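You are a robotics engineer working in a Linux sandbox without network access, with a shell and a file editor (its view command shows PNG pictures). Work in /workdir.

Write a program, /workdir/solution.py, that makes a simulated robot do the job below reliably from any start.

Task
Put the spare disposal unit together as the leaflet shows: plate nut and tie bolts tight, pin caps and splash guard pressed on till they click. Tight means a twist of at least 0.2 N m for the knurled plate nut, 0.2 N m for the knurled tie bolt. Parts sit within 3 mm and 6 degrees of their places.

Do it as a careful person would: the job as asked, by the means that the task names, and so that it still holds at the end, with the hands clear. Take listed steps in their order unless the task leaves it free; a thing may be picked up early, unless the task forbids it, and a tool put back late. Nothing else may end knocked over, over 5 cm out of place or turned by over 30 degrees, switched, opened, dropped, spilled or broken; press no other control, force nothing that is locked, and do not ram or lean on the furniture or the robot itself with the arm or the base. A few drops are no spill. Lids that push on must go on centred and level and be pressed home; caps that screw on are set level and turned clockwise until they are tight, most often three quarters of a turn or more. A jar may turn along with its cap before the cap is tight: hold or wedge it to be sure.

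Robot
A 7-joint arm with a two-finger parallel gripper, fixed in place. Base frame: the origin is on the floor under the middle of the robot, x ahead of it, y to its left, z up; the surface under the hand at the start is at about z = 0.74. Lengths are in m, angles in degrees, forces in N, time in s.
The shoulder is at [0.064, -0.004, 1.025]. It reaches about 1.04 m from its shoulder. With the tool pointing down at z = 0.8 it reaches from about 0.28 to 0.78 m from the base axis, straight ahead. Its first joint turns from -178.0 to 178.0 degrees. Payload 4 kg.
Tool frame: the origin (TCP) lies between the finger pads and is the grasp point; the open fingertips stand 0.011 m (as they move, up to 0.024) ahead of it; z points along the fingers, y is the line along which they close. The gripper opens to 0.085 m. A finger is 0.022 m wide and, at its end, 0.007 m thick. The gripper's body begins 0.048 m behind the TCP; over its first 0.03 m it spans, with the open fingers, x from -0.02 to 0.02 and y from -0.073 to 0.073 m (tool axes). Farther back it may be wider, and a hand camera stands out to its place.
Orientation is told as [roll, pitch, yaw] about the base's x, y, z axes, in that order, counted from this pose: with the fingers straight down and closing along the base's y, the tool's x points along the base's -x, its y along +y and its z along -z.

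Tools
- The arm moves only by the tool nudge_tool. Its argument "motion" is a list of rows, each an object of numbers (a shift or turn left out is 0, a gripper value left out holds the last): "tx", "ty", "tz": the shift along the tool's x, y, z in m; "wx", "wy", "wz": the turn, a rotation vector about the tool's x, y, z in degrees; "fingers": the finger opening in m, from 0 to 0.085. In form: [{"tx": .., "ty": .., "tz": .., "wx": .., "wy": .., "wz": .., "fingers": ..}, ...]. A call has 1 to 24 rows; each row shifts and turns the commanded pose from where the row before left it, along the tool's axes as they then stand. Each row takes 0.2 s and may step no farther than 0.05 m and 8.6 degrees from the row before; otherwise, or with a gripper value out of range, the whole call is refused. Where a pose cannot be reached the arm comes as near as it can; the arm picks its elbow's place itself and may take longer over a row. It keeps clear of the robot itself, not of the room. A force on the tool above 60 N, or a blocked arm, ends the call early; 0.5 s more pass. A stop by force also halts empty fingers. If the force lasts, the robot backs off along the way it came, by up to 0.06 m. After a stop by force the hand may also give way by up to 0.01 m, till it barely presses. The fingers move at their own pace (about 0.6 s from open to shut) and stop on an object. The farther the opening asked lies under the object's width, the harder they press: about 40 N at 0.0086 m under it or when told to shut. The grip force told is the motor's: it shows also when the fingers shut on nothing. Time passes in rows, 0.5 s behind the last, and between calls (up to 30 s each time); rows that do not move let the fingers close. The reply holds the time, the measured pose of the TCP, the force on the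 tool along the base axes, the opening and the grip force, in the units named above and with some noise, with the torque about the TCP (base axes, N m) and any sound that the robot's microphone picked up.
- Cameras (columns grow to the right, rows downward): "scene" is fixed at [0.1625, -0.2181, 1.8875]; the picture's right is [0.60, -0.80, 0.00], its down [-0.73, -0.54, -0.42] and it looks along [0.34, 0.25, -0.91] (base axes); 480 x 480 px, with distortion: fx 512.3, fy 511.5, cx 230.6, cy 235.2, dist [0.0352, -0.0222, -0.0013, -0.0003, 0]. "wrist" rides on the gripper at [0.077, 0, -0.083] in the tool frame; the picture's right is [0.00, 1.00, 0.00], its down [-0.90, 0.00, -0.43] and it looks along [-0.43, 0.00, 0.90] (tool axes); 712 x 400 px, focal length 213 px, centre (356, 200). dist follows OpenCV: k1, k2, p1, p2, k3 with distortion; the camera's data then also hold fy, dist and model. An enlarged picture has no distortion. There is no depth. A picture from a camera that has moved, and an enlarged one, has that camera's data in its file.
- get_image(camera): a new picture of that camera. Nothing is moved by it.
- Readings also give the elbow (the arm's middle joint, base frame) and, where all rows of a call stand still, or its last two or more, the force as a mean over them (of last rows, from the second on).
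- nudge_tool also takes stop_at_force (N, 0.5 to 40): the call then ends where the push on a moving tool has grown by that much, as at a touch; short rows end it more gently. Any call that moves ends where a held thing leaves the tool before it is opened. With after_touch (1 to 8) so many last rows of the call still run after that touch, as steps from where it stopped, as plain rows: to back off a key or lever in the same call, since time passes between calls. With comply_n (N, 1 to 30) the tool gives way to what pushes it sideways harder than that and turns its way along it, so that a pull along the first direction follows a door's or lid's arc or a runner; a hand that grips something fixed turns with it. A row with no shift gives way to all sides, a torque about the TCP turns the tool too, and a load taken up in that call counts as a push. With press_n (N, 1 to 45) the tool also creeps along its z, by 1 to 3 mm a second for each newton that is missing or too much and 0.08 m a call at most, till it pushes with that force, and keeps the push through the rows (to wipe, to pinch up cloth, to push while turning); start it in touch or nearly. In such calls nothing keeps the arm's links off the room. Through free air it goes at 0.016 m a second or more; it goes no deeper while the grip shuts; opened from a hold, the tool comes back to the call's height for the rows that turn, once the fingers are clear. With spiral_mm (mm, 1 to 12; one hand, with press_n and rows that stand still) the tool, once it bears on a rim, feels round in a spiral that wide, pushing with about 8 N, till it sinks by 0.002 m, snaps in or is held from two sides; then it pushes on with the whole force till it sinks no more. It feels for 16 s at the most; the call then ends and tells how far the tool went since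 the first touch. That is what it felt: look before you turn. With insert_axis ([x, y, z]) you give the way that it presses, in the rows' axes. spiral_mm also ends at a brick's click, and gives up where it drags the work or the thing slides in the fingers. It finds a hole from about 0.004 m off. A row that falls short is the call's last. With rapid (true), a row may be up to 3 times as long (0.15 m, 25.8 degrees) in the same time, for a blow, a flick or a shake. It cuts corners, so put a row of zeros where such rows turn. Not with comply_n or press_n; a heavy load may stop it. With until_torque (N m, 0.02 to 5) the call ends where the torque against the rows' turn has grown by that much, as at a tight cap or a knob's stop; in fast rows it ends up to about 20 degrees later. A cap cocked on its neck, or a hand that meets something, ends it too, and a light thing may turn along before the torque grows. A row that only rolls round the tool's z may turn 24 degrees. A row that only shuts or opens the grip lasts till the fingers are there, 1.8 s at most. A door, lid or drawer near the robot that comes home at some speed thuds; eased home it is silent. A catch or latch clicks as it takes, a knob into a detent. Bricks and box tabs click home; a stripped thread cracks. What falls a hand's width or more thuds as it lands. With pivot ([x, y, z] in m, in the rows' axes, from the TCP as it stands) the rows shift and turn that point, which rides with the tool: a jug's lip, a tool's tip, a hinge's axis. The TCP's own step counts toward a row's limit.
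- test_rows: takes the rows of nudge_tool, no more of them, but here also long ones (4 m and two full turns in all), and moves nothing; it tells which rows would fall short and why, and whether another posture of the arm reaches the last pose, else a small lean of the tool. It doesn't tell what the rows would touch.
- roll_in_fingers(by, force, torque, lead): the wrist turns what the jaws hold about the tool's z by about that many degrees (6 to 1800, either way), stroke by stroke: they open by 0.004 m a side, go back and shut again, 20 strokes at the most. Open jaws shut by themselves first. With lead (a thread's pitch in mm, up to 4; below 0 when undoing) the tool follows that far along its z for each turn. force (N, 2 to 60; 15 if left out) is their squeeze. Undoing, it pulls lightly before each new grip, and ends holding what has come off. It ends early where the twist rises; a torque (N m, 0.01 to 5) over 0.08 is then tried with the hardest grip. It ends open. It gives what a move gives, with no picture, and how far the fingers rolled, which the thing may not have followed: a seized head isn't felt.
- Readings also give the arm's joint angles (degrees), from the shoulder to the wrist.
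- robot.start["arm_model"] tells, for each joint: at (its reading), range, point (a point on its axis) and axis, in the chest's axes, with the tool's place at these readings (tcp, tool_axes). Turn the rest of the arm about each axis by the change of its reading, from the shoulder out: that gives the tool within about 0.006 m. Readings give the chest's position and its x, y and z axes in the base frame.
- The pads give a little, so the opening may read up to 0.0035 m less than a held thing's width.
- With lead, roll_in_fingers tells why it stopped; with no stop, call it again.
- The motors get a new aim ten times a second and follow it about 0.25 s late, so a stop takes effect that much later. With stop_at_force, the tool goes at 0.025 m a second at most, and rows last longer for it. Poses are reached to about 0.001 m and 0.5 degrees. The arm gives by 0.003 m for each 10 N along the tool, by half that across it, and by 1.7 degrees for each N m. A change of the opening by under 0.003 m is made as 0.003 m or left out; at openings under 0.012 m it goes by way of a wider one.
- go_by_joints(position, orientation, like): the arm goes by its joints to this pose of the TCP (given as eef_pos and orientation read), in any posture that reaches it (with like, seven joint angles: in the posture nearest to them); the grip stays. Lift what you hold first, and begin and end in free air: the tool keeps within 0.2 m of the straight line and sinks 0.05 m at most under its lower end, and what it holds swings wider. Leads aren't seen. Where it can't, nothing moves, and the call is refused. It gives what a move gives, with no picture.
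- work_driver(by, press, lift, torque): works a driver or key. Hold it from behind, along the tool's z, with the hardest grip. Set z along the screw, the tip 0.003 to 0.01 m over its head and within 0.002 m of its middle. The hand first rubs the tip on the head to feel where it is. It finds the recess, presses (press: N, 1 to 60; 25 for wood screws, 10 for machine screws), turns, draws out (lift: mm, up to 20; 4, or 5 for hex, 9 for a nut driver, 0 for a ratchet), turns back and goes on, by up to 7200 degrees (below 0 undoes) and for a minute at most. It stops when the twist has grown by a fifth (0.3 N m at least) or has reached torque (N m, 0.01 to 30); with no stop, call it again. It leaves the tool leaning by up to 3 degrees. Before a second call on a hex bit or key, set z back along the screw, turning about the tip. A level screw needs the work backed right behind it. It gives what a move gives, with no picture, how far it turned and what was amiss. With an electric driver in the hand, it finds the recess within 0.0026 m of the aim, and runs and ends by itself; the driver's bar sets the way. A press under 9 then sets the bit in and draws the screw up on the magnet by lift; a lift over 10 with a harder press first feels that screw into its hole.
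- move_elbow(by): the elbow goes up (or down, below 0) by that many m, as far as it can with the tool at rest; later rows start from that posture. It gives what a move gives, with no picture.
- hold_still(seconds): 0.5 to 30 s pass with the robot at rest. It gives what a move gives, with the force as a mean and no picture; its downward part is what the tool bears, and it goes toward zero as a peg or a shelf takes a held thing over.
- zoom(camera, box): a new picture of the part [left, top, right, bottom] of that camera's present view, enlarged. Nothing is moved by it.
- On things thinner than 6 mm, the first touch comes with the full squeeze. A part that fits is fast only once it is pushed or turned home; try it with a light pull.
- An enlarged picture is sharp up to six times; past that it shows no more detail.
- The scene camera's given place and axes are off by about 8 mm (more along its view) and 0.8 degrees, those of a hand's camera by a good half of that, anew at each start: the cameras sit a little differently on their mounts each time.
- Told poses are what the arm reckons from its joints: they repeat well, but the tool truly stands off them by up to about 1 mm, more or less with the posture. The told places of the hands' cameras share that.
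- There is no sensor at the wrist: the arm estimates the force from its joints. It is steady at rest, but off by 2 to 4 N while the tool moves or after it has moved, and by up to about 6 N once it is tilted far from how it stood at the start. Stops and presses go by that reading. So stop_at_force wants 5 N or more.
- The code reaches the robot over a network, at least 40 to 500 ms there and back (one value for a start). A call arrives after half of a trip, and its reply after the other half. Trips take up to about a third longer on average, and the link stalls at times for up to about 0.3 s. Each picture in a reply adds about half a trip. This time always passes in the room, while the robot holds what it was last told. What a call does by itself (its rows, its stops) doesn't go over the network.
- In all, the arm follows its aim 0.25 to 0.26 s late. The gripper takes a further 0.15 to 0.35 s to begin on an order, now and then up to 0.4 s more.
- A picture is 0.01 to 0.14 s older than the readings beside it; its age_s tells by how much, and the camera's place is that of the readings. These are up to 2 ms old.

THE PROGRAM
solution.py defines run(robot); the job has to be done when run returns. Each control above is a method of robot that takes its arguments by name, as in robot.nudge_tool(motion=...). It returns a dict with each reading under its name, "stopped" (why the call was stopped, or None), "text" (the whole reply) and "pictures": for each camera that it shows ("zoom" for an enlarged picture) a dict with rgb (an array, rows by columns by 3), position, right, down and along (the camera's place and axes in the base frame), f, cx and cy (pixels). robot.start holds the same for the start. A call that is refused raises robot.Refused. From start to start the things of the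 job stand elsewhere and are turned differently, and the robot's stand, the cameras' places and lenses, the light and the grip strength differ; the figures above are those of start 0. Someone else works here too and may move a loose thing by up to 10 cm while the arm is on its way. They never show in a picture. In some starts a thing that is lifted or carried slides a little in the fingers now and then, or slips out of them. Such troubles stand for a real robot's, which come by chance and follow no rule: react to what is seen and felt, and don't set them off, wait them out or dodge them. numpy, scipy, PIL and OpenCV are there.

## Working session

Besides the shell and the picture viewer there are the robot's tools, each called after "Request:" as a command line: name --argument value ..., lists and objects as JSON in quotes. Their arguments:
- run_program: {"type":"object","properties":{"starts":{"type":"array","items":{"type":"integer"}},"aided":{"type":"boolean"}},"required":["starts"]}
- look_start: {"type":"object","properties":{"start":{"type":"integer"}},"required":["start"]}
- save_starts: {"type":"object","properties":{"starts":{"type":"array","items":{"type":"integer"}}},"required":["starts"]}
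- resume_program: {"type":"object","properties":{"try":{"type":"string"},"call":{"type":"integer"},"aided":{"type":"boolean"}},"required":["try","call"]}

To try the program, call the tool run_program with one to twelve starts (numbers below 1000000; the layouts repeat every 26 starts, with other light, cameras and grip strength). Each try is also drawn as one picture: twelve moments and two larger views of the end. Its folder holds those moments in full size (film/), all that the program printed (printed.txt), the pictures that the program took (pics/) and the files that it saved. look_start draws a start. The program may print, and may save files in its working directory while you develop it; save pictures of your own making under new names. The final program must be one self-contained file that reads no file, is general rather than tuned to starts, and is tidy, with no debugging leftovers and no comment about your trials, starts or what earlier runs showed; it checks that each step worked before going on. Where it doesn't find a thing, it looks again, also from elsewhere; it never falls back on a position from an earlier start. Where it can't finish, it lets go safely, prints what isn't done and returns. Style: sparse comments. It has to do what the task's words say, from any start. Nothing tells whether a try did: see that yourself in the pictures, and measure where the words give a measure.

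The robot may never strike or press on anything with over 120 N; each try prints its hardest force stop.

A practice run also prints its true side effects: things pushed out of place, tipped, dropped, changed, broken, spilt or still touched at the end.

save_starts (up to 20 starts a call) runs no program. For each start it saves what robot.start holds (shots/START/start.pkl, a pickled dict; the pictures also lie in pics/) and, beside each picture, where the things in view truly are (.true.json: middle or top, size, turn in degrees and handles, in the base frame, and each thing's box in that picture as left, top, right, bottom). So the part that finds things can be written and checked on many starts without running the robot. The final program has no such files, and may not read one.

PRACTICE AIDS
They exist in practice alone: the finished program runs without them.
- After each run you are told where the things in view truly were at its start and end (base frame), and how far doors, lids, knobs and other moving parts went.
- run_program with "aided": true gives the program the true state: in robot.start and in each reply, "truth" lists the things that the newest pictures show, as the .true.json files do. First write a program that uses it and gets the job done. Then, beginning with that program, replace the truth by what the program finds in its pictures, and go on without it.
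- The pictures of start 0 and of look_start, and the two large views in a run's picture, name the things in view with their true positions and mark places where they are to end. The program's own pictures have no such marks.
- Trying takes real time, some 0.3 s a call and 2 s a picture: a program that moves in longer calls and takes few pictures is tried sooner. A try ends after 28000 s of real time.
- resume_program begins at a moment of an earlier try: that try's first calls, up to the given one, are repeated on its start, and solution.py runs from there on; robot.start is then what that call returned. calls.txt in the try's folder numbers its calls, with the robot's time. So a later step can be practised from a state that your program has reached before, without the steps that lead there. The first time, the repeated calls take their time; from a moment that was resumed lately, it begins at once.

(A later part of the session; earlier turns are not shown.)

```bash
cd /workdir && ls -la . src dev runs && cat dev/build.sh && cat src/a_geometry.py src/b_parts.py
```

```text
.:
total 64
drwxr-xr-x  8 agent agent  4096 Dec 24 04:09 .
drwxr-xr-x 22 root  root   4096 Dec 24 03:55 ..
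drwxr-xr-x  2 agent agent  4096 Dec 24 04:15 dev
-rw-r--r--  1 agent agent   523 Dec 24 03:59 mont.py
drwxr-xr-x  2 agent agent  4096 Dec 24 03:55 pics
drwxr-xr-x 17 agent agent  4096 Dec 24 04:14 runs
drwxr-xr-x 22 agent agent  4096 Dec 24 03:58 shots
-rw-r--r--  1 agent agent 25887 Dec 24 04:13 solution.py
drwxr-xr-x  2 agent agent  4096 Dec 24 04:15 src
drwxr-xr-x  3 agent agent  4096 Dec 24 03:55 start0

dev:
total 64
drwxr-xr-x 2 agent agent 4096 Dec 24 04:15 .
drwxr-xr-x 8 agent agent 4096 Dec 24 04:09 ..
-rw-r--r-- 1 agent agent  256 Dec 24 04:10 X0.npy
-rw-r--r-- 1 agent agent 1374 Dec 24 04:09 ba0.py
-rwxr-xr-x 1 agent agent   81 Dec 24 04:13 build.sh
-rw-r--r-- 1 agent agent 2470 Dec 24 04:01 exp1.py
-rw-r--r-- 1 agent agent 4511 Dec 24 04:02 exp2.py
-rw-r--r-- 1 agent agent 1090 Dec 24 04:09 lib.py
-rw-r--r-- 1 agent agent 4824 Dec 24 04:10 meas.py
-rw-r--r-- 1 agent agent 3087 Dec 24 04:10 meas2.py
-rw-r--r-- 1 agent agent 4553 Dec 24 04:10 meas3.py
-rw-r--r-- 1 agent agent 1373 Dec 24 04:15 t_find.py
-rw-r--r-- 1 agent agent 1133 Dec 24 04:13 x_survey.py

runs:
total 68
drwxr-xr-x 17 agent agent 4096 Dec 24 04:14 .
drwxr-xr-x  8 agent agent 4096 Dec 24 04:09 ..
drwxr-xr-x  4 agent agent 4096 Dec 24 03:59 002_start0
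drwxr-xr-x  4 agent agent 4096 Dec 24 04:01 003_start0
drwxr-xr-x  4 agent agent 4096 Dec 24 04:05 004_start0
drwxr-xr-x  4 agent agent 4096 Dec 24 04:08 005_start0
drwxr-xr-x  4 agent agent 4096 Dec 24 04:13 006_start2
drwxr-xr-x  4 agent agent 4096 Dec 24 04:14 007_start0
drwxr-xr-x  4 agent agent 4096 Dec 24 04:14 007_start1
drwxr-xr-x  4 agent agent 4096 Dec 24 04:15 007_start12
drwxr-xr-x  4 agent agent 4096 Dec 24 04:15 007_start14
drwxr-xr-x  4 agent agent 4096 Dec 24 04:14 007_start18
drwxr-xr-x  4 agent agent 4096 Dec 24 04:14 007_start19
drwxr-xr-x  4 agent agent 4096 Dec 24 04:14 007_start2
drwxr-xr-x  4 agent agent 4096 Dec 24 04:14 007_start3
drwxr-xr-x  4 agent agent 4096 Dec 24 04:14 007_start5
drwxr-xr-x  4 agent agent 4096 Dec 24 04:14 007_start8

src:
total 52
drwxr-xr-x 2 agent agent 4096 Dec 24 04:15 .
drwxr-xr-x 8 agent agent 4096 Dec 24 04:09 ..
-rw-r--r-- 1 agent agent 6254 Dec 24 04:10 a_geometry.py
-rw-r--r-- 1 agent agent 4481 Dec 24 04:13 b_parts.py
-rw-r--r-- 1 agent agent 9064 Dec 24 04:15 c_fit.py
-rw-r--r-- 1 agent agent 6687 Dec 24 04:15 d_find.py
-rw-r--r-- 1 agent agent 6497 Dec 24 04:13 e_arm.py
#!/bin/sh
# build.sh [extra dev file]
cd /workdir; cat src/*.py $@ > solution.py
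"""Puts the spare disposal unit together. Lengths are in mm and angles in degrees."""
import itertools
import math

import cv2
import numpy as np
from scipy import ndimage
from scipy.spatial.transform import Rotation

UP = np.array([0.0, 0.0, 1.0])
DOWN = np.diag([-1.0, 1.0, -1.0])


# ---------------------------------------------------------------- poses

def rot(vector):
    return cv2.Rodrigues(np.radians(np.asarray(vector, float)))[0]


def rotz(angle):
    return rot([0, 0, angle])


def rotvec(R):
    return Rotation.from_matrix(R).as_rotvec(degrees=True)


def pose(p=(0, 0, 0), R=np.eye(3)):
    T = np.eye(4)
    T[:3, :3], T[:3, 3] = R, p
    return T


def inv(T):
    return pose(-T[:3, :3].T @ T[:3, 3], T[:3, :3].T)


def apply(T, points):
    return np.asarray(points, float) @ T[:3, :3].T + T[:3, 3]


def shifted(T, by):
    return pose(T[:3, 3] + by, T[:3, :3])


def raised(T, by):
    return shifted(T, by * UP)


def unit(v):
    return v / (np.linalg.norm(v, axis=-1, keepdims=True) + 1e-12)


def bearing(v):
    return math.degrees(math.atan2(v[1], v[0]))


def polar(radius, angle, z=0.0):
    return np.array([radius * math.cos(math.radians(angle)), radius * math.sin(math.radians(angle)), z])


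def wrap(angle, period=360.0):
    return (angle + period / 2) % period - period / 2


def tilt_of(T):
    return math.degrees(math.acos(np.clip(T[2, 2], -1, 1)))


def apart(A, B):
    """Level distance between two poses."""
    return float(np.linalg.norm(A[:2, 3] - B[:2, 3]))


# ---------------------------------------------------------------- shapes

class Shape:
    """Upright tubes and boxes, and the edges that a camera sees on them."""

    def __init__(self, spacing):
        self.spacing = spacing
        self.points, self.tangents = np.zeros((0, 3)), np.zeros((0, 3))
        self.tubes, self.boxes, self.barrels = [], [], []

    def add(self, points, tangents):
        self.points = np.vstack([self.points, points])
        self.tangents = np.vstack([self.tangents, tangents])
        return self

    def count(self, length, least):
        return max(least, int(length / self.spacing))

    def circle(self, r, z, at=(0, 0)):
        a = np.linspace(0, 2 * np.pi, self.count(6.3 * r, 16), endpoint=False)
        return self.add(np.c_[at[0] + r * np.cos(a), at[1] + r * np.sin(a), z + 0 * a],
                        np.c_[-np.sin(a), np.cos(a), 0 * a])

    def line(self, a, b):
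        a, b = np.asarray(a, float), np.asarray(b, float)
        n = self.count(np.linalg.norm(b - a), 2)
        return self.add(a + np.outer((np.arange(n) + 0.5) / n, b - a), np.tile(unit(b - a), (n, 1)))

    def tube(self, r0, r1, z0, z1, at=(0, 0), rims=True):
        self.tubes.append((np.array([at[0], at[1]], float), r0, r1, z0, z1))
        self.barrels.append((np.array([at[0], at[1]], float), r1, z0, z1))
        if rims:
            for r, z in itertools.product((r0, r1) if r0 else (r1,), (z0, z1)):
                self.circle(r, z, at)
        return self

    def bevelled(self, r0, r1, z0, z1, inner=0.0, outer=0.0):
        """A tube whose inner and outer edges are chamfered."""
        self.tube(r0 + inner, r1, z0 + outer, z1 - outer, rims=False)
        self.tubes.append((np.zeros(2), r0 + inner, r1 - outer, z0, z1))
        self.tubes.append((np.zeros(2), r0, r1 - outer, z0 + inner, z1 - inner))
        rims = {(r1, z0 + outer), (r1, z1 - outer), (r1 - outer, z1)}
        if r0:
            rims |= {(r0, z0 + inner), (r0, z1 - inner), (r0 + inner, z1)}
        for r, z in sorted(rims):
            self.circle(r, z)
        return self

    def box(self, x, y, z, turn=0.0, edges=True):
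        R = rotz(turn)
        low, high = np.array([x, y, z], float).T
        self.boxes.append((R, low, high))
        if edges:
            for a, b in itertools.combinations(itertools.product(x, y, z), 2):
                if sum(p != q for p, q in zip(a, b)) == 1:
                    self.line(R @ a, R @ b)
        return self

    def edges(self, eye):
        """Edge points and tangents, with the outlines of the barrels as seen from the eye."""
        points, tangents = [self.points], [self.tangents]
        for at, r, z0, z1 in self.barrels:
            away = eye[:2] - at
            spread = math.degrees(math.acos(min(1.0, r / (np.linalg.norm(away) + 1e-9))))
            n = self.count(z1 - z0, 2)
            for side in (-spread, spread) if spread > 15 else ():
                foot = at + polar(r, bearing(away) + side)[:2]
                points.append(np.c_[np.tile(foot, (n, 1)), z0 + (np.arange(n) + 0.5) / n * (z1 - z0)])
                tangents.append(np.tile(UP, (n, 1)))
        return np.vstack(points), np.vstack(tangents)

    def hides(self, points, eye, grow):
        """Which points the solids, grown by that much, hide from the eye."""
        ray = eye - points + 1e-9
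        hidden = np.zeros(len(points), bool)
        for at, r0, r1, z0, z1 in self.tubes:
            t = np.sort((np.array([[z0 - grow], [z1 + grow]]) - points[:, 2]) / ray[:, 2], axis=0).clip(0, 1)
            p, d = points[:, :2] - at, ray[:, :2]
            nearest = np.clip(-(p * d).sum(1) / (d * d).sum(1), t[0], t[1])
            near, a, b = (np.linalg.norm(p + d * s[:, None], axis=1) for s in (nearest, t[0], t[1]))
            hidden |= (t[1] > t[0]) & (near < r1 + grow) & (np.maximum(a, b) > (r0 - grow if r0 else -1))
        for R, low, high in self.boxes:
            p, d = points @ R, ray @ R + 1e-9
            a, b = (low - grow - p) / d, (high + grow - p) / d
            hidden |= np.minimum(a, b).max(1).clip(0, 1) < np.maximum(a, b).min(1).clip(0, 1)
        return hidden

    def distance(self, points):
        """Signed distance of each point from the solids."""
        gaps = []
        for at, r0, r1, z0, z1 in self.tubes:
            r = np.linalg.norm(points[:, :2] - at, axis=1)
            gaps.append(np.c_[np.maximum(r - r1, r0 - r) if r0 else r - r1,
                              np.maximum(points[:, 2] - z1, z0 - points[:, 2])])
        for R, low, high in self.boxes:
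            gaps.append(np.maximum(low - points @ R, points @ R - high))
        return np.min([np.linalg.norm(g.clip(0), axis=1) + g.max(1).clip(None, 0) for g in gaps], axis=0)


# ---------------------------------------------------------------- the parts

TABLE = 740.0
EARS = (30, 150, 270)
EAR_RADIUS = 80.0
PIN_RADIUS = 31.0


def motor_shape():
    s = Shape(2.5).tube(52, 61.6, 0, 103.4, rims=False).tube(53.5, 61.6, 100, 105, rims=False)
    s.tube(0, 60, 0, 86.2, rims=False).box((50, 91), (-17, 17), (52, 86), -30, edges=False)
    s.barrels.clear()
    s.tube(0, 4.95, 86, 121, rims=False)
    s.circle(61.55, 105).circle(53.47, 105).circle(52, 103.35).circle(52, 86.35).circle(4, 122)
    for ear in EARS:
        R = rotz(ear)
        s.box((61, 88.9), (-9.85, 9.85), (88.1, 105), ear).circle(3.7, 105, polar(EAR_RADIUS, ear))
        for side in (1, -1):
            s.box((64.75, 72), sorted((3.75 * side, 9.85 * side)), (105, 119), ear, edges=False)
            s.box((64.75, 72), sorted((6.2 * side, 9.85 * side)), (105, 123.8), ear, edges=False)
            prong = [(3.75 * side, 105), (3.75 * side, 119), (6.2 * side, 123.8), (9.85 * side, 123.8),
                     (9.85 * side, 105)]
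            for a, b in zip(prong, prong[1:]):
                s.line(R @ (64.75, *a), R @ (72, *a))
                for x in (64.75, 72):
                    s.line(R @ (x, *a), R @ (x, *b))
    return s


def plate_shape():
    s = Shape(2.0).tube(5.3, 44.7, 0, 4, rims=False).tube(6.2, 14, 3, 15, rims=False)
    s.circle(44.7, 0.3).circle(44.6, 4).circle(14, 4).circle(13.9, 15).circle(6.25, 15)
    for side in (0, 180):
        s.tube(0, 2.95, 4, 21.2, polar(PIN_RADIUS, side), rims=False).circle(2.15, 22, polar(PIN_RADIUS, side))
        for dot in range(50, 131, 20):
            s.circle(2, 4, polar(36.1, side + dot))
    return s


def slotted_shape():
    s = Shape(2.5).bevelled(47.5, 51.45, 0, 35, 0.6, 0.6)
    s.spacing = 5.0
    for slot, r in itertools.product(range(0, 360, 15), (47.3, 51.55)):
        corners = [rotz(slot) @ (r, y, z) for y, z in ((-1.8, 9), (1.8, 9), (1.8, 26), (-1.8, 26), (-1.8, 9))]
        for a, b in zip(corners, corners[1:]):
            s.line(a, b)
    return s


def hopper_shape():
    s = Shape(2.5).tube(52.3, 60.75, 0, 50, rims=False).tube(38.2, 60.75, 48, 54, rims=False)
    s.tube(38.2, 42.95, 53, 85.7, rims=False)
    s.circle(60.75, 0.2).circle(60.75, 54).circle(42.95, 54).circle(42.85, 85.7).circle(38.2, 85.7)
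    for ear in EARS:
        s.box((59.7, 90.85), (-10.7, 10.7), (48, 54), ear).circle(3.85, 54, polar(EAR_RADIUS, ear))
        s.box((60, 71), (-2.7, 2.7), (0, 48), ear)
    return s


def guard_shape():
    s = Shape(2.5).tube(43.3, 48.45, 0.3, 15.6, rims=False).tube(21, 48, 11, 16, rims=False)
    s.barrels.pop()
    s.circle(48.45, 0.3).circle(48.45, 15.6).circle(21, 16).circle(21, 11)
    for slit, y in itertools.product(range(0, 360, 45), (-0.7, 0.7)):
        s.line(rotz(slit) @ (23, y, 16), rotz(slit) @ (40, y, 16))
    return s


def bolt_shape():
    s = Shape(1.5).tube(0, 3, 1, 68, rims=False).circle(2, 0).circle(3, 1).tube(0, 7, 68, 74)
    return s.tube(0, 12.35, 74, 86.7).tube(0, 11, 80, 88, rims=False).circle(11, 88)


def block_shape():
    s = Shape(3.0).box((-85, 85), (-25, 25), (0, 40))
    for x in (-60, 0, 60):
        s.circle(3.7, 40, (x, 0))
    return s


SHAPES = {
    "motor": motor_shape(),
    "seal": Shape(1.2).bevelled(5.35, 15, 0, 8, 1, 0.6),
    "plate": plate_shape(),
    "nut": Shape(1.0).tube(0, 12.9, 0, 17.5).tube(0, 10.9, 10, 20, rims=False).circle(10.9, 20),
    "lug": Shape(1.0).box((-6.45, 6.45), (-13.4, 13.4), (0.1, 9.85)).circle(3.5, 9.85),
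    "cap": Shape(0.8).bevelled(0, 7, 0, 11, 0, 0.9),
    "ring": slotted_shape(),
    "gasket": Shape(2.5).tube(52, 62, 0.5, 5.2),
    "hopper": hopper_shape(),
    "bolt": bolt_shape(),
    "mount": Shape(2.5).bevelled(43.65, 55.6, 0, 9, 1, 0),
    "guard": guard_shape(),
    "block": block_shape(),
}


# ---------------------------------------------------------------- the hand

MOUNT = pose([76.9, 0, -82.9], rot([-20, -20, 88.37]))


def finger_tip(opening):
    """How far the fingertips stand ahead of the TCP; they swing on links."""
    return math.sqrt(57.5 ** 2 - (opening / 2 - 5.7) ** 2) - 33.1


def finger_shape(opening):
    s, y, tip = Shape(3.0), opening / 2, finger_tip(opening)
    for side in (0, 180):
        s.box((-11, 11), (y, y + 8), (tip - 38, tip), side, edges=False)
        s.box((-8, 8), (y + 4, y + 15), (tip - 38, tip - 4), side, edges=False)
        s.box((-20, 20), (y + 2, y + 34), (tip - 90, tip - 38), side, edges=False)
    return s
```

```bash
cd /workdir && cat src/c_fit.py src/d_find.py
```

```text
# ---------------------------------------------------------------- fitting shapes to pictures

def camera_pose(picture):
    R = np.column_stack([picture["right"], picture["down"], picture["along"]])
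    return pose(1000 * np.asarray(picture["position"]), Rotation.from_matrix(R).as_matrix())


def sample(image, uv):
    uv = np.asarray(uv, np.float32)
    return cv2.remap(image, uv[..., 0], uv[..., 1], cv2.INTER_LINEAR, borderMode=cv2.BORDER_REPLICATE)


def edge_field(tone):
    """Doubled edge direction at each pixel, of unit length where the edge is crisp."""
    gx, gy = (cv2.Sobel(tone, cv2.CV_32F, *order, scale=1 / 8) for order in ((1, 0), (0, 1)))
    xx, yy, xy = (gx * gx).sum(2), (gy * gy).sum(2), (gx * gy).sum(2)
    return np.dstack([xx - yy, 2 * xy]) / (xx + yy + 0.2 ** 2)[..., None]


def doubled(normals):
    return np.c_[normals[:, 0] ** 2 - normals[:, 1] ** 2, 2 * normals[:, 0] * normals[:, 1]]


class View:
    """A picture, its camera, and the things that are known to stand in its way."""

    def __init__(self, picture, correction=np.eye(4), tool=None, screens=()):
        self.rgb = np.asarray(picture["rgb"], np.uint8)
        self.f, self.centre = picture["f"], np.array([picture["cx"], picture["cy"]]) - 0.5
        self.told = camera_pose(picture)
        self.camera = self.told @ correction
        self.tool, self.screens = tool, list(screens)
        self.tone = cv2.GaussianBlur(np.sqrt(self.rgb.astype(np.float32) + 8), (0, 0), 0.8)
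        self.field = edge_field(self.tone)

    def project(self, points):
        q = apply(inv(self.camera), points)
        return self.f * q[..., :2] / np.maximum(q[..., 2:], 1.0) + self.centre

    def covers(self, uv, margin=3):
        return ((uv > margin) & (uv < np.array(self.rgb.shape[1::-1]) - 1 - margin)).all(-1)

    def on_level(self, uv, z):
        """Where the rays of these pixels meet the level z."""
        uv = np.asarray(uv, float)
        rays = np.concatenate([(uv - self.centre) / self.f, np.ones_like(uv[..., :1])], -1) @ self.camera[:3, :3].T
        return self.camera[:3, 3] + rays * (z - self.camera[2, 3]) / rays[..., 2:]

    def screened(self, points):
        hidden = np.zeros(len(points), bool)
        for shape, T, grow in self.screens:
            hidden |= shape.hides(apply(inv(T), points), apply(inv(T), self.camera[:3, 3]), grow)
        return hidden

    def outline(self, shape, T):
        """The visible edge points of a shape: places, pixels and normals in the picture."""
        eye = apply(inv(T), self.camera[:3, 3])
        local, tangents = shape.edges(eye)
        points = apply(T, local)
        uv = self.project(points)
        keep = self.covers(uv) & ~shape.hides(local, eye, -0.15) & ~self.screened(points)
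        along = unit(self.project(points + 0.1 * tangents @ T[:3, :3].T) - uv)
        return points[keep], uv[keep], (along[:, ::-1] * [1, -1])[keep]

    def contrast(self, uv, normals, reach):
        """Edge strength at each pixel step from -reach to reach along the normals."""
        lines = uv[:, None] + normals[:, None] * np.arange(-reach - 0.5, reach + 1)[:, None]
        aside = (normals[:, ::-1] * [1, -1])[:, None]
        profile = sum(sample(self.tone, lines + s * aside) for s in (-1.5, 0, 1.5)) / 3
        return np.linalg.norm(np.diff(profile, axis=1), axis=2)

    def match(self, uv, normals, reach):
        """Offset and firmness of the likeliest edge near each predicted pixel."""
        g = self.contrast(uv, normals, reach + 4)
        a, b, c = g[:, 3:-5], g[:, 4:-4], g[:, 5:-3]
        crisp = (b - 0.8 * np.minimum(g[:, :-8], g[:, 8:])).clip(0) * ((b >= a) & (b > c))
        firm = crisp ** 2 / (crisp ** 2 + 0.16 ** 2)
        steps = np.arange(-reach, reach + 1)
        rows = np.arange(len(uv))
        best = (firm * crisp ** 0.25 * np.exp(-1.5 * (steps / reach) ** 2)).argmax(1)
        a, b, c = a[rows, best], b[rows, best], c[rows, best]
        return steps[best] + np.clip(0.5 * (c - a) / (2 * b - a - c + 1e-6), -0.5, 0.5), firm[rows, best]

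    def slopes(self, points, normals):
        """Pixels along the normal for each mm that a point moves."""
        q = apply(inv(self.camera), points)
        return self.f / q[:, 2:] * np.c_[normals, -(normals * q[:, :2]).sum(1) / q[:, 2]] @ self.camera[:3, :3].T


def nudged(T, step, pivot):
    """T shifted by step[:3] and turned by step[3:] about the pivot."""
    R = rot(step[3:])
    return pose(pivot + step[:3] - R @ pivot, R) @ T


def edge_equations(view, shape, T, reach):
    """Edge points, their slopes, how far off they are seen, and their weights."""
    points, uv, normals = view.outline(shape, T)
    if len(points) < 8:
        return points[:0], points[:0], np.zeros(0), np.zeros(0)
    offsets, firm = view.match(uv, normals, reach)
    weights = firm / (1 + (3 * offsets / reach) ** 2) ** 2 * min(1.0, 100 / len(points))
    return points, view.slopes(points, normals), offsets, weights


def agreement(view, shape, T, within=1.5):
    """The share of a shape's visible edges that show in the picture."""
    _, uv, normals = view.outline(shape, T)
    if len(uv) < 12:
        return 0.0
    offsets, firm = view.match(uv, normals, math.ceil(within))
    return float(np.mean(firm * (np.abs(offsets) < within)))


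def scan(view, shape, poses, span, step, plane=np.eye(3)[:2]):
    """The best of these poses, each tried at shifts of up to span in that plane."""
    steps = np.arange(-round(span / step), round(span / step) + 1) * step
    shifts = np.array(list(itertools.product(steps, steps))) @ plane
    best, field = (-1.0, poses[0]), None
    for T in poses:
        points, uv, normals = view.outline(shape, T)
        if len(points) < 16:
            continue
        middle = points.mean(0)
        if field is None:
            blur = 0.6 * step * view.f / apply(inv(view.camera), middle)[2]
            field = cv2.GaussianBlur(view.field, (0, 0), max(blur, 0.5))
        some = slice(None, None, len(uv) // 250 + 1)
        moved = uv[some] + (view.project(middle + shifts) - view.project(middle))[:, None]
        scores = (sample(field, moved) * doubled(normals[some])).sum((1, 2)) / (moved.shape[1] + 20)
        if scores.max() > best[0]:
            best = scores.max(), shifted(T, shifts[scores.argmax()])
    return best[1]


def fit(views, shape, T, sigma, reaches=(6, 4, 3, 2, 2), axes=np.eye(3), pivot=None):
    """Pulls a pose onto the edges; sigma tells how freely it shifts and turns along the axes."""
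    pivot = T[:3, 3] if pivot is None else pivot
    stiffness = np.diag(1 / np.square(np.maximum(sigma, 1e-4)))
    total = np.zeros(6)
    for reach in reaches:
        H, g = stiffness.copy(), -stiffness @ total
        for view in views:
            points, slopes, offsets, weights = edge_equations(view, shape, T, reach)
            J = np.c_[slopes @ axes, np.radians(np.cross(points - pivot, slopes)) @ axes]
            H += J.T @ (J * weights[:, None])
            g += J.T @ (weights * offsets)
        step = np.linalg.solve(H, g)
        total += step
        T = nudged(T, np.r_[axes @ step[:3], axes @ step[3:]], pivot)
        pivot = pivot + axes @ step[:3]
    return T


def solve_mount(views, sightings):
    """The hand camera's true offset and a fixed thing's pose, from where each view saw that thing."""
    correction, T = np.eye(4), sightings[0]
    marks = np.array([polar(60, a, 105) for a in EARS])
    seen = [apply(inv(v.camera) @ S, marks) for v, S in zip(views, sightings)]
    T = pose([*T[:2, 3], TABLE], rotz(bearing(T[:, 0])))
    stiffness = np.diag(1 / np.square([5, 5, 5, 0.6, 0.6, 0.6, 50, 50, 3, 1e-3, 1e-3, 20]))
    for reach in (0, 0, 0, 6, 4, 3, 2, 2, 2):
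        H = stiffness.copy()
        g = -stiffness @ np.r_[correction[:3, 3], rotvec(correction[:3, :3]), 0, 0, T[2, 3] - TABLE, 0, 0, 0]
        for view, local in zip(views, seen):
            view.camera = view.told @ correction
            if reach:
                points, slopes, offsets, weights = edge_equations(view, SHAPES["motor"], T, reach)
            else:
                points, slopes = np.repeat(apply(T, marks), 3, axis=0), np.tile(np.eye(3), (3, 1))
                offsets, weights = (apply(view.camera, local) - apply(T, marks)).ravel(), np.ones(9)
            R, eye = view.camera[:3, :3], view.camera[:3, 3]
            J = np.c_[-slopes @ R, -np.radians(np.cross(points - eye, slopes)) @ R,
                      slopes, np.radians(np.cross(points - T[:3, 3], slopes))]
            Hv, gv = J.T @ (J * weights[:, None]), J.T @ (weights * offsets)
            # Each view may be off by itself, as the arm's reckoning is.
            own = Hv[:, :6] @ np.linalg.inv(Hv[:6, :6] + np.diag(1 / np.square([0.25] * 3 + [0.05] * 3)))
            H += Hv - own @ Hv[:6]
            g += gv - own @ gv[:6]
        step = np.linalg.solve(H, g)
        correction = correction @ pose(step[:3], rot(step[3:6]))
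        T = nudged(T, step[6:], T[:3, 3])
    for view in views:
        view.camera = view.told @ correction
    return correction, T


# ---------------------------------------------------------------- finding things on the table

# Hue, saturation and value ranges.
COLOURS = {
    "red": ((-18, 14), (0.5, 1), (0.18, 1)),
    "orange": ((15, 36), (0.68, 1), (0.25, 1)),
    "brass": ((36, 62), (0.66, 1), (0.2, 1)),
    "green": ((105, 175), (0.35, 1), (0.1, 1)),
    "black": ((-90, 270), (0, 1), (0, 0.25)),
    "wood": ((20, 52), (0.25, 0.9), (0.15, 1)),
    "steel": ((-90, 270), (0, 0.5), (0.08, 1)),
}
# Colour, height of the face seen from above, period of the turn, and least share of edges seen.
LOOKS = {
    "motor": ("steel", 105, 120, 0.4), "hopper": ("black", 54, 120, 0.3), "block": ("wood", 40, 180, 0.4),
    "guard": ("black", 16, 45, 0.4), "gasket": ("green", 5, 0, 0.45), "ring": ("steel", 35, 15, 0.45),
    "mount": ("steel", 9, 0, 0.4), "plate": ("steel", 4, 180, 0.5), "bolt": ("brass", 12, 360, 0.42),
    "nut": ("brass", 14, 0, 0.35), "seal": ("orange", 7, 0, 0.5), "cap": ("red", 8, 0, 0.45),
    "lug": ("steel", 10, 180, 0.5),
}
BOLT_HEAD = np.array([0.0, 0.0, 81.0])
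RACK = 12.0


def coloured(rgb, colour):
    hsv = cv2.cvtColor(rgb.astype(np.float32) / 255, cv2.COLOR_RGB2HSV)
    hsv[..., 0] = wrap(hsv[..., 0] - 90) + 90
    low, high = np.array(COLOURS[colour]).T
    return ((hsv >= low) & (hsv <= high)).all(-1)


def body_pixels(view, shape, T):
    """Pixels spread over what is seen of a shape."""
    _, uv, _ = view.outline(shape, T)
    if len(uv) < 12:
        return uv[:0]
    grid = np.array(list(itertools.product(*np.linspace(uv.min(0), uv.max(0), 28).T)))
    eye = apply(inv(T), view.camera[:3, 3])
    rays = unit(np.c_[(grid - view.centre) / view.f, np.ones(len(grid))] @ (inv(T) @ view.camera)[:3, :3].T)
    depth = np.linalg.norm(eye - shape.points.mean(0))
    return grid[shape.hides(eye + 3 * depth * rays, eye, -0.5) & ~view.screened(apply(T, eye + depth * rays))]


def colour_share(view, kind, T):
    uv = body_pixels(view, SHAPES[kind], T)
    return coloured(sample(view.rgb, uv[None]), LOOKS[kind][0]).mean() if len(uv) > 10 else 0.0


def share_in_view(view, shape, T):
    points = apply(T, shape.points[::3])
    return np.mean(view.covers(view.project(points)) & ~view.screened(points))


def colour_seeds(view, kind):
    colour, height = LOOKS[kind][:2]
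    mask = cv2.morphologyEx(coloured(view.rgb, colour).astype(np.uint8), cv2.MORPH_CLOSE, np.ones((3, 3)))
    size = view.f / (view.camera[2, 3] - TABLE) * (5 if kind == "cap" else 9)
    mask = mask.astype(np.float32)
    lumps = cv2.GaussianBlur(mask, (0, 0), 0.8 * size) - cv2.GaussianBlur(mask, (0, 0), 2 * size)
    rows, columns = np.nonzero((lumps == ndimage.maximum_filter(lumps, int(2 * size) + 1)) & (lumps > 0.15))
    order = np.argsort(-lumps[rows, columns])[:8]
    return [(view.on_level([columns[i], rows[i]], TABLE + height)[:2], 0.0) for i in order]


def face_seeds(view, kind, level):
    """Places and turns at which the edges of the kind's upper face show at that level."""
    shape, height, period = SHAPES[kind], *LOOKS[kind][1:3]
    cell = 0.9 if kind == "lug" else 1.5
    w, h = view.rgb.shape[1::-1]
    corners = view.on_level([[0, 0], [w, 0], [0, h], [w, h]], level + height)[:, :2]
    corners = corners.clip(view.camera[:2, 3] - 480, view.camera[:2, 3] + 480)
    x, y = np.meshgrid(*(np.arange(a, b, cell) for a, b in zip(corners.min(0), corners.max(0) + 200 * cell / 100)))
    uv = view.project(np.dstack([x, y, 0 * x + level + height]))
    finer = cell * view.f / (view.camera[2, 3] - level - height)
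    field = edge_field(sample(cv2.GaussianBlur(view.tone, (0, 0), 0.4 * finer), uv)) * view.covers(uv)[..., None]
    field = cv2.GaussianBlur(field, (0, 0), 0.7)
    face = (np.abs(shape.points[:, 2] - height) < 0.7) & (np.abs(shape.tangents[:, 2]) < 0.5)
    half = int(np.linalg.norm(shape.points[face, :2], axis=1).max() / cell) + 2
    best, turns = np.full(x.shape, -1.0, np.float32), np.zeros(x.shape)
    for turn in {"lug": range(0, period, 12), "block": range(0, period, 4)}.get(kind, [0]):
        R = rotz(turn)
        spots = np.round(shape.points[face] @ R.T / cell).astype(int) + half
        kernel = np.zeros((2 * half + 1, 2 * half + 1, 2), np.float32)
        np.add.at(kernel, (spots[:, 1], spots[:, 0]), -doubled(shape.tangents[face] @ R.T) / face.sum())
        score = sum(cv2.filter2D(field[..., i], -1, kernel[..., i], borderType=cv2.BORDER_CONSTANT) for i in (0, 1))
        turns[score > best] = turn
        best = np.maximum(best, score)
    rows, columns = np.nonzero((best == ndimage.maximum_filter(best, 7)) & (best > 0.15))
    order = np.argsort(-best[rows, columns])[:8 if kind == "lug" else 4]
    return [(np.array([x[i, j], y[i, j]]), turns[i, j]) for i, j in zip(rows[order], columns[order])]


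def resting_poses(kind, place, turn, level):
    if kind == "bolt":
        lying = [rotz(a) @ rot([0, 82.6, 0]) for a in range(0, 360, 3)]
        return [pose(np.r_[place, level + 13] - R @ BOLT_HEAD, R) for R in lying]
    period = LOOKS[kind][2]
    turns = turn + np.arange(-6, 7, 2) if kind in ("lug", "block") else np.arange(0, max(period, 1), 3)
    return [pose([*place, level], rotz(a)) for a in turns]


def settle(view, kind, T, loose=1.0):
    """Fits a thing that rests on something level."""
    if kind == "bolt":
        return fit([view], SHAPES[kind], T, [4, 4, 0.5 * loose, 0, 3, 5], axes=rotz(bearing(T[:, 2])),
                   pivot=apply(T, BOLT_HEAD))
    return fit([view], SHAPES[kind], T, [4, 4, 0.5 * loose, 0, 0, 5 if LOOKS[kind][2] else 0])


def likeness(view, kind, T):
    """How well the picture bears out such a thing at T; at least 1 if it is there."""
    if colour_share(view, kind, T) < 0.4:
        return 0.0
    within = max(1.5, 0.35 * view.f / np.linalg.norm(T[:3, 3] - view.camera[:3, 3]))
    return agreement(view, SHAPES[kind], T, within) / LOOKS[kind][3]


def detect(view, kind):
    """Things of this kind in the picture, as (likeness, pose), best first."""
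    found = []
    for level in (TABLE, TABLE + RACK) if kind == "gasket" else (TABLE,):
        by_colour = kind in ("bolt", "nut", "seal", "cap")
        for place, turn in colour_seeds(view, kind) if by_colour else face_seeds(view, kind, level):
            poses = resting_poses(kind, place, turn, level)
            if kind != "bolt" and colour_share(view, kind, poses[0]) < 0.25:
                continue
            T = settle(view, kind, scan(view, SHAPES[kind], poses, 6, 1.2), 6.0)
            seen = share_in_view(view, SHAPES[kind], T)
            if seen > 0.55:
                found.append((likeness(view, kind, T) * (0.7 + 0.3 * seen), T))
    return sorted(found, key=lambda f: -f[0])
```

```bash
cd /workdir && cat src/e_arm.py dev/lib.py dev/x_survey.py dev/t_find.py mont.py
```

```text
# ---------------------------------------------------------------- the arm

class Trouble(Exception):
    """A step did not work out."""


def between(A, B, share):
    turn = rotvec(A[:3, :3].T @ B[:3, :3])
    return pose(A[:3, 3] + share * (B[:3, 3] - A[:3, 3]), A[:3, :3] @ rot(share * turn))


def gap(A, B):
    return np.linalg.norm(B[:3, 3] - A[:3, 3]), np.linalg.norm(rotvec(A[:3, :3].T @ B[:3, :3]))


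class Arm:
    def __init__(self, robot):
        self.robot, self.reply = robot, robot.start
        self.aim = self.tool
        model = robot.start["arm_model"]
        points = 1000 * (np.array(model["point"] + [model["tcp"]]) + robot.start["chest position"])
        self.shoulder = np.r_[points[0, :2], points[1, 2]]
        self.upper, self.fore, self.hand = (np.linalg.norm(points[i + 2] - points[i]) for i in (1, 3, 5))

    @property
    def tool(self):
        R = Rotation.from_euler("xyz", self.reply["orientation"], degrees=True).as_matrix()
        return pose(1000 * np.array(self.reply["eef_pos"]), R @ DOWN)

    @property
    def opening(self):
        return 1000 * self.reply["grip_width"]

    def joints(self, T):
        """Angles of the joints 1, 2, 4, 5, 6 and 7 with the elbow up, or None out of reach."""
        wrist = T[:3, 3] - self.hand * T[:3, 2] - self.shoulder
        cosine = (wrist @ wrist - self.upper ** 2 - self.fore ** 2) / (2 * self.upper * self.fore)
        if abs(cosine) > 1:
            return None
        bend = math.acos(cosine)
        lift = math.atan2(math.hypot(*wrist[:2]), wrist[2]) - math.atan2(self.fore * math.sin(bend),
                                                                         self.upper + self.fore * cosine)
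        R = (rotz(bearing(wrist)) @ rot([0, math.degrees(lift + bend), 0])).T @ T[:3, :3]
        return np.array([bearing(wrist), math.degrees(lift), math.degrees(bend), -bearing(R[:, 2]), tilt_of(R),
                         wrap(180 - bearing([-R[2, 0], R[2, 1]]))])

    def forward(self, q):
        upper = rotz(q[0]) @ rot([0, q[1], 0])
        fore = upper @ rot([0, q[2], 0])
        R = fore @ rotz(-q[3]) @ rot([0, q[4], 0]) @ rotz(180 - q[5])
        return pose(self.shoulder + self.upper * upper[:, 2] + self.fore * fore[:, 2] + self.hand * R[:, 2], R)

    def room(self, T):
        """Degrees left before a joint nears its end or the arm a stretched posture."""
        q = self.joints(T)
        if q is None:
            return -99.0
        return min(q[2] - 15, 141 - q[2], 125 - abs(q[3]), q[4] - 12, 113 - q[4], 165 - abs(q[5]))

    def call(self, name, **arguments):
        self.reply = getattr(self.robot, name)(**arguments)
        return self.reply

    def rows(self, poses, fingers=None):
        rows, last = [], self.aim
        for T in poses:
            step = inv(last) @ T
            values = np.r_[step[:3, 3] / 1000, rotvec(step[:3, :3])].tolist()
            rows.append(dict(zip(("tx", "ty", "tz", "wx", "wy", "wz"), values)))
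            if fingers is not None:
                rows[-1]["fingers"] = float(np.clip(fingers, 0, 85)) / 1000
            last = T
        return rows

    def line(self, goal, stride=45.0, start=None):
        start = self.aim if start is None else start
        length, angle = gap(start, goal)
        n = int(max(length / stride, angle / 8)) + 1
        return [between(start, goal, (i + 1) / n) for i in range(n)]

    def swing(self, start, goal):
        """Poses along an even turn of the joints."""
        a, b = self.joints(start), self.joints(goal)
        fine = [self.forward(a + (b - a) * s) for s in np.linspace(0, 1, 13)]
        n = int(12 * max(max(d / 44, t / 7.8) for d, t in map(gap, fine, fine[1:]))) + 1
        return [self.forward(a + (b - a) * (i + 1) / n) for i in range(n)]

    def follow(self, poses, fingers=None, rest=0):
        """Moves through free air."""
        poses = list(poses) + [poses[-1]] * rest
        for i in range(0, len(poses), 24):
            self.call("nudge_tool", motion=self.rows(poses[i:i + 24], fingers))
            if self.reply["stopped"]:
                self.aim = self.tool
                raise Trouble("a move was stopped: %s" % self.reply["stopped"])
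            self.aim = poses[i:i + 24][-1]
        length, angle = gap(self.aim, self.tool)
        self.aim = between(self.aim, self.tool, 1.0 if length > 1.3 or angle > 0.6 else 0.3)

    def move(self, goal, stride=45.0, **options):
        self.follow(self.line(goal, stride), **options)

    def feel(self, poses, **options):
        """Moves in touch with something; tells whether the move was cut short."""
        self.call("nudge_tool", motion=self.rows(poses), **options)
        self.aim = poses[-1] if not self.reply["stopped"] and "press_n" not in options else self.tool
        return self.reply["stopped"]

    def grip(self, opening):
        self.call("nudge_tool", motion=self.rows([self.aim], opening))

    def raise_elbow(self):
        if abs(self.reply["joint angles"][2]) > 12:
            try:
                self.call("move_elbow", by=0.15)
            except self.robot.Refused:
                pass


class HandCamera:
    def __init__(self, arm):
        self.arm = arm
        self.lens = arm.robot.start["pictures"]["wrist"]
        self.correction = np.eye(4)
        self.offsets = []

    def look(self, points=None, box=None, most=6.0):
        """An enlarged picture that holds these points, or that box."""
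        tool, size = self.arm.tool, np.array(self.lens["rgb"].shape[1::-1], float)
        if box is None:
            q = apply(inv(tool @ MOUNT @ self.correction), points)
            uv = self.lens["f"] * q[:, :2] / np.maximum(q[:, 2:], 10) + [self.lens["cx"], self.lens["cy"]]
            low, high = uv.min(0).clip(0, size), uv.max(0).clip(0, size)
            half = size / 2 * np.clip(((high - low) / size).max(), 1 / most, 0.85)
            middle = np.clip((low + high) / 2, half, size - half)
            box = np.r_[middle - half, middle + half].tolist()
        picture = dict(self.arm.robot.zoom(camera="wrist", box=box)["pictures"]["zoom"])
        # The camera's place and the tool's are told from origins that lie slightly apart.
        self.offsets.append((tool @ MOUNT)[:3, 3] / 1000 - picture["position"])
        picture["position"] = picture["position"] + np.median(self.offsets, axis=0)
        tool = camera_pose(picture) @ inv(MOUNT)
        return View(picture, self.correction, tool, [(finger_shape(self.arm.opening), tool, 0.6)])


import glob,json,sys,pickle,os
for _f in sorted(glob.glob('/workdir/src/*.py')): exec(compile(open(_f).read(),_f,'exec'))
np.set_printoptions(precision=2,suppress=True,linewidth=170)
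def loadpic(f):
    p=json.load(open(f[:-4]+'.json'));p['rgb']=cv2.imread(f)[...,::-1].copy();return p
def draw(v,items,scale=1):
    im=cv2.resize(v.rgb,None,fx=scale,fy=scale,interpolation=cv2.INTER_CUBIC)
    for sh,T in items:
        P,uv,n=v.outline(sh,T)
        if not len(P): continue
        d,w=v.match(uv,n,3)
        for p,ok in zip(uv,(abs(d)<1.5)&(w>.4)):
            cv2.circle(im,tuple(int(x) for x in np.round(((p+.5)*scale-.5)*8)),9,(0,255,0) if ok else (255,0,255),-1,cv2.LINE_AA,3)
    return im
def sheet(ims,cols,out='/tmp/a.png',scale=1):
    h=max(i.shape[0] for i in ims);w=max(i.shape[1] for i in ims)
    M=np.zeros((h*((len(ims)+cols-1)//cols),w*cols,3),np.uint8)
    for k,i in enumerate(ims): M[k//cols*h:k//cols*h+i.shape[0],k%cols*w:k%cols*w+i.shape[1]]=i
    if scale!=1: M=cv2.resize(M,None,fx=scale,fy=scale,interpolation=cv2.INTER_AREA)
    cv2.imwrite(out,M[...,::-1])
import pickle,time
def run(robot):
    arm=Arm(robot);cam=HandCamera(arm);out=open('out.txt','w');log=[]
    def P(*a): print(*a,file=out,flush=True)
    sc=robot.start['pictures']['scene']
    mid=1000*(sc['position']+sc['along']*(0.74-sc['position'][2])/sc['along'][2])
    az=bearing(mid-arm.shoulder)
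    def go(G):
        arm.follow(arm.swing(arm.aim,G),rest=1);P(arm.reply['clock'],arm.reply['joint angles'],np.round(arm.joints(G),1),np.round(gap(G,arm.tool),2))
    def keep(tag,v): log.append((tag,dict(rgb=v.rgb,f=v.f,cx=v.centre[0]+.5,cy=v.centre[1]+.5,position=v.told[:3,3]/1000,right=v.told[:3,0],down=v.told[:3,1],along=v.told[:3,2])))
    side=1 if arm.joints(arm.aim)[5]>0 else -1
    order=[-60,-40,-20,0,20,40,60]
    if bearing(arm.aim[:3,3]-arm.shoulder)>az: order=order[::-1]
    for d in order:
        R=rotz(az+d-90*side)@DOWN@rot([0,10,0])
        c=np.r_[(arm.shoulder+polar(np.clip(np.linalg.norm((mid-arm.shoulder)[:2]),420,600),az+d))[:2],1170]
        go(pose(c-R@MOUNT[:3,3],R))
        keep('survey',cam.look(box=[170,38,542,247]))
    pickle.dump((log,mid,robot.start['truth']),open('log.pkl','wb'))
from lib import *
import time
NAMES={'shaft seal':'seal','turning plate':'plate','swivel lug':'lug','slotted ring':'ring','green gasket':'gasket','black hopper':'hopper','mounting ring':'mount','knurled plate nut':'nut','splash guard':'guard','red pin cap':'cap','knurled tie bolt':'bolt','disposal unit motor':'motor','bolt block':'block'}
def one(d):
    log,mid,truth=pickle.load(open(d+'/log.pkl','rb'))
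    V=[View(p) for t,p in log if t=='survey'];out=[d[-10:]]
    for kind in (sys.argv[2].split(',') if len(sys.argv)>2 else LOOKS):
        t0=time.time()
        F=[f for v in V for f in detect(v,kind)]
        tr=[np.array(t['centre'])*1000 for t in truth if NAMES.get(t['name'])==kind]
        mid=lambda T:apply(T,[0,0,44]) if kind=='bolt' else T[:3,3]
        if not tr: tr=[mid(max(F,key=lambda f:f[0])[1])]
        tol=28 if kind in('motor','hopper') else 13
        g=[max([s for s,T in F if np.linalg.norm((mid(T)-c)[:2])<tol],default=0) for c in tr]
        b=max([s for s,T in F if all(np.linalg.norm((mid(T)-c)[:2])>=tol for c in tr)],default=0)
        out.append(f"{kind} {min(g):.2f}/{b:.2f}{'!!' if min(g)<1.05 or b>min(g)-.1 else ''}")
    return ' '.join(out)
if __name__=='__main__':
    from multiprocessing import Pool
    cv2.setNumThreads(1)
    for r in Pool(2).imap(one,sorted(glob.glob('/workdir/runs/'+sys.argv[1]))): print(r,flush=True)
import sys
from PIL import Image
def mont(out,cols,files,scale=1.0):
    ims=[Image.open(f).convert('RGB') for f in files]
    ims=[i.resize((int(i.width*scale),int(i.height*scale)),Image.LANCZOS) for i in ims]
    w=max(i.width for i in ims);h=max(i.height for i in ims)
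    rows=(len(ims)+cols-1)//cols
    M=Image.new('RGB',(w*cols,h*rows))
    for k,i in enumerate(ims): M.paste(i,((k%cols)*w,(k//cols)*h))
    M.save(out)
if __name__=='__main__':
    mont(sys.argv[1],int(sys.argv[2]),sys.argv[4:],float(sys.argv[3]))
```

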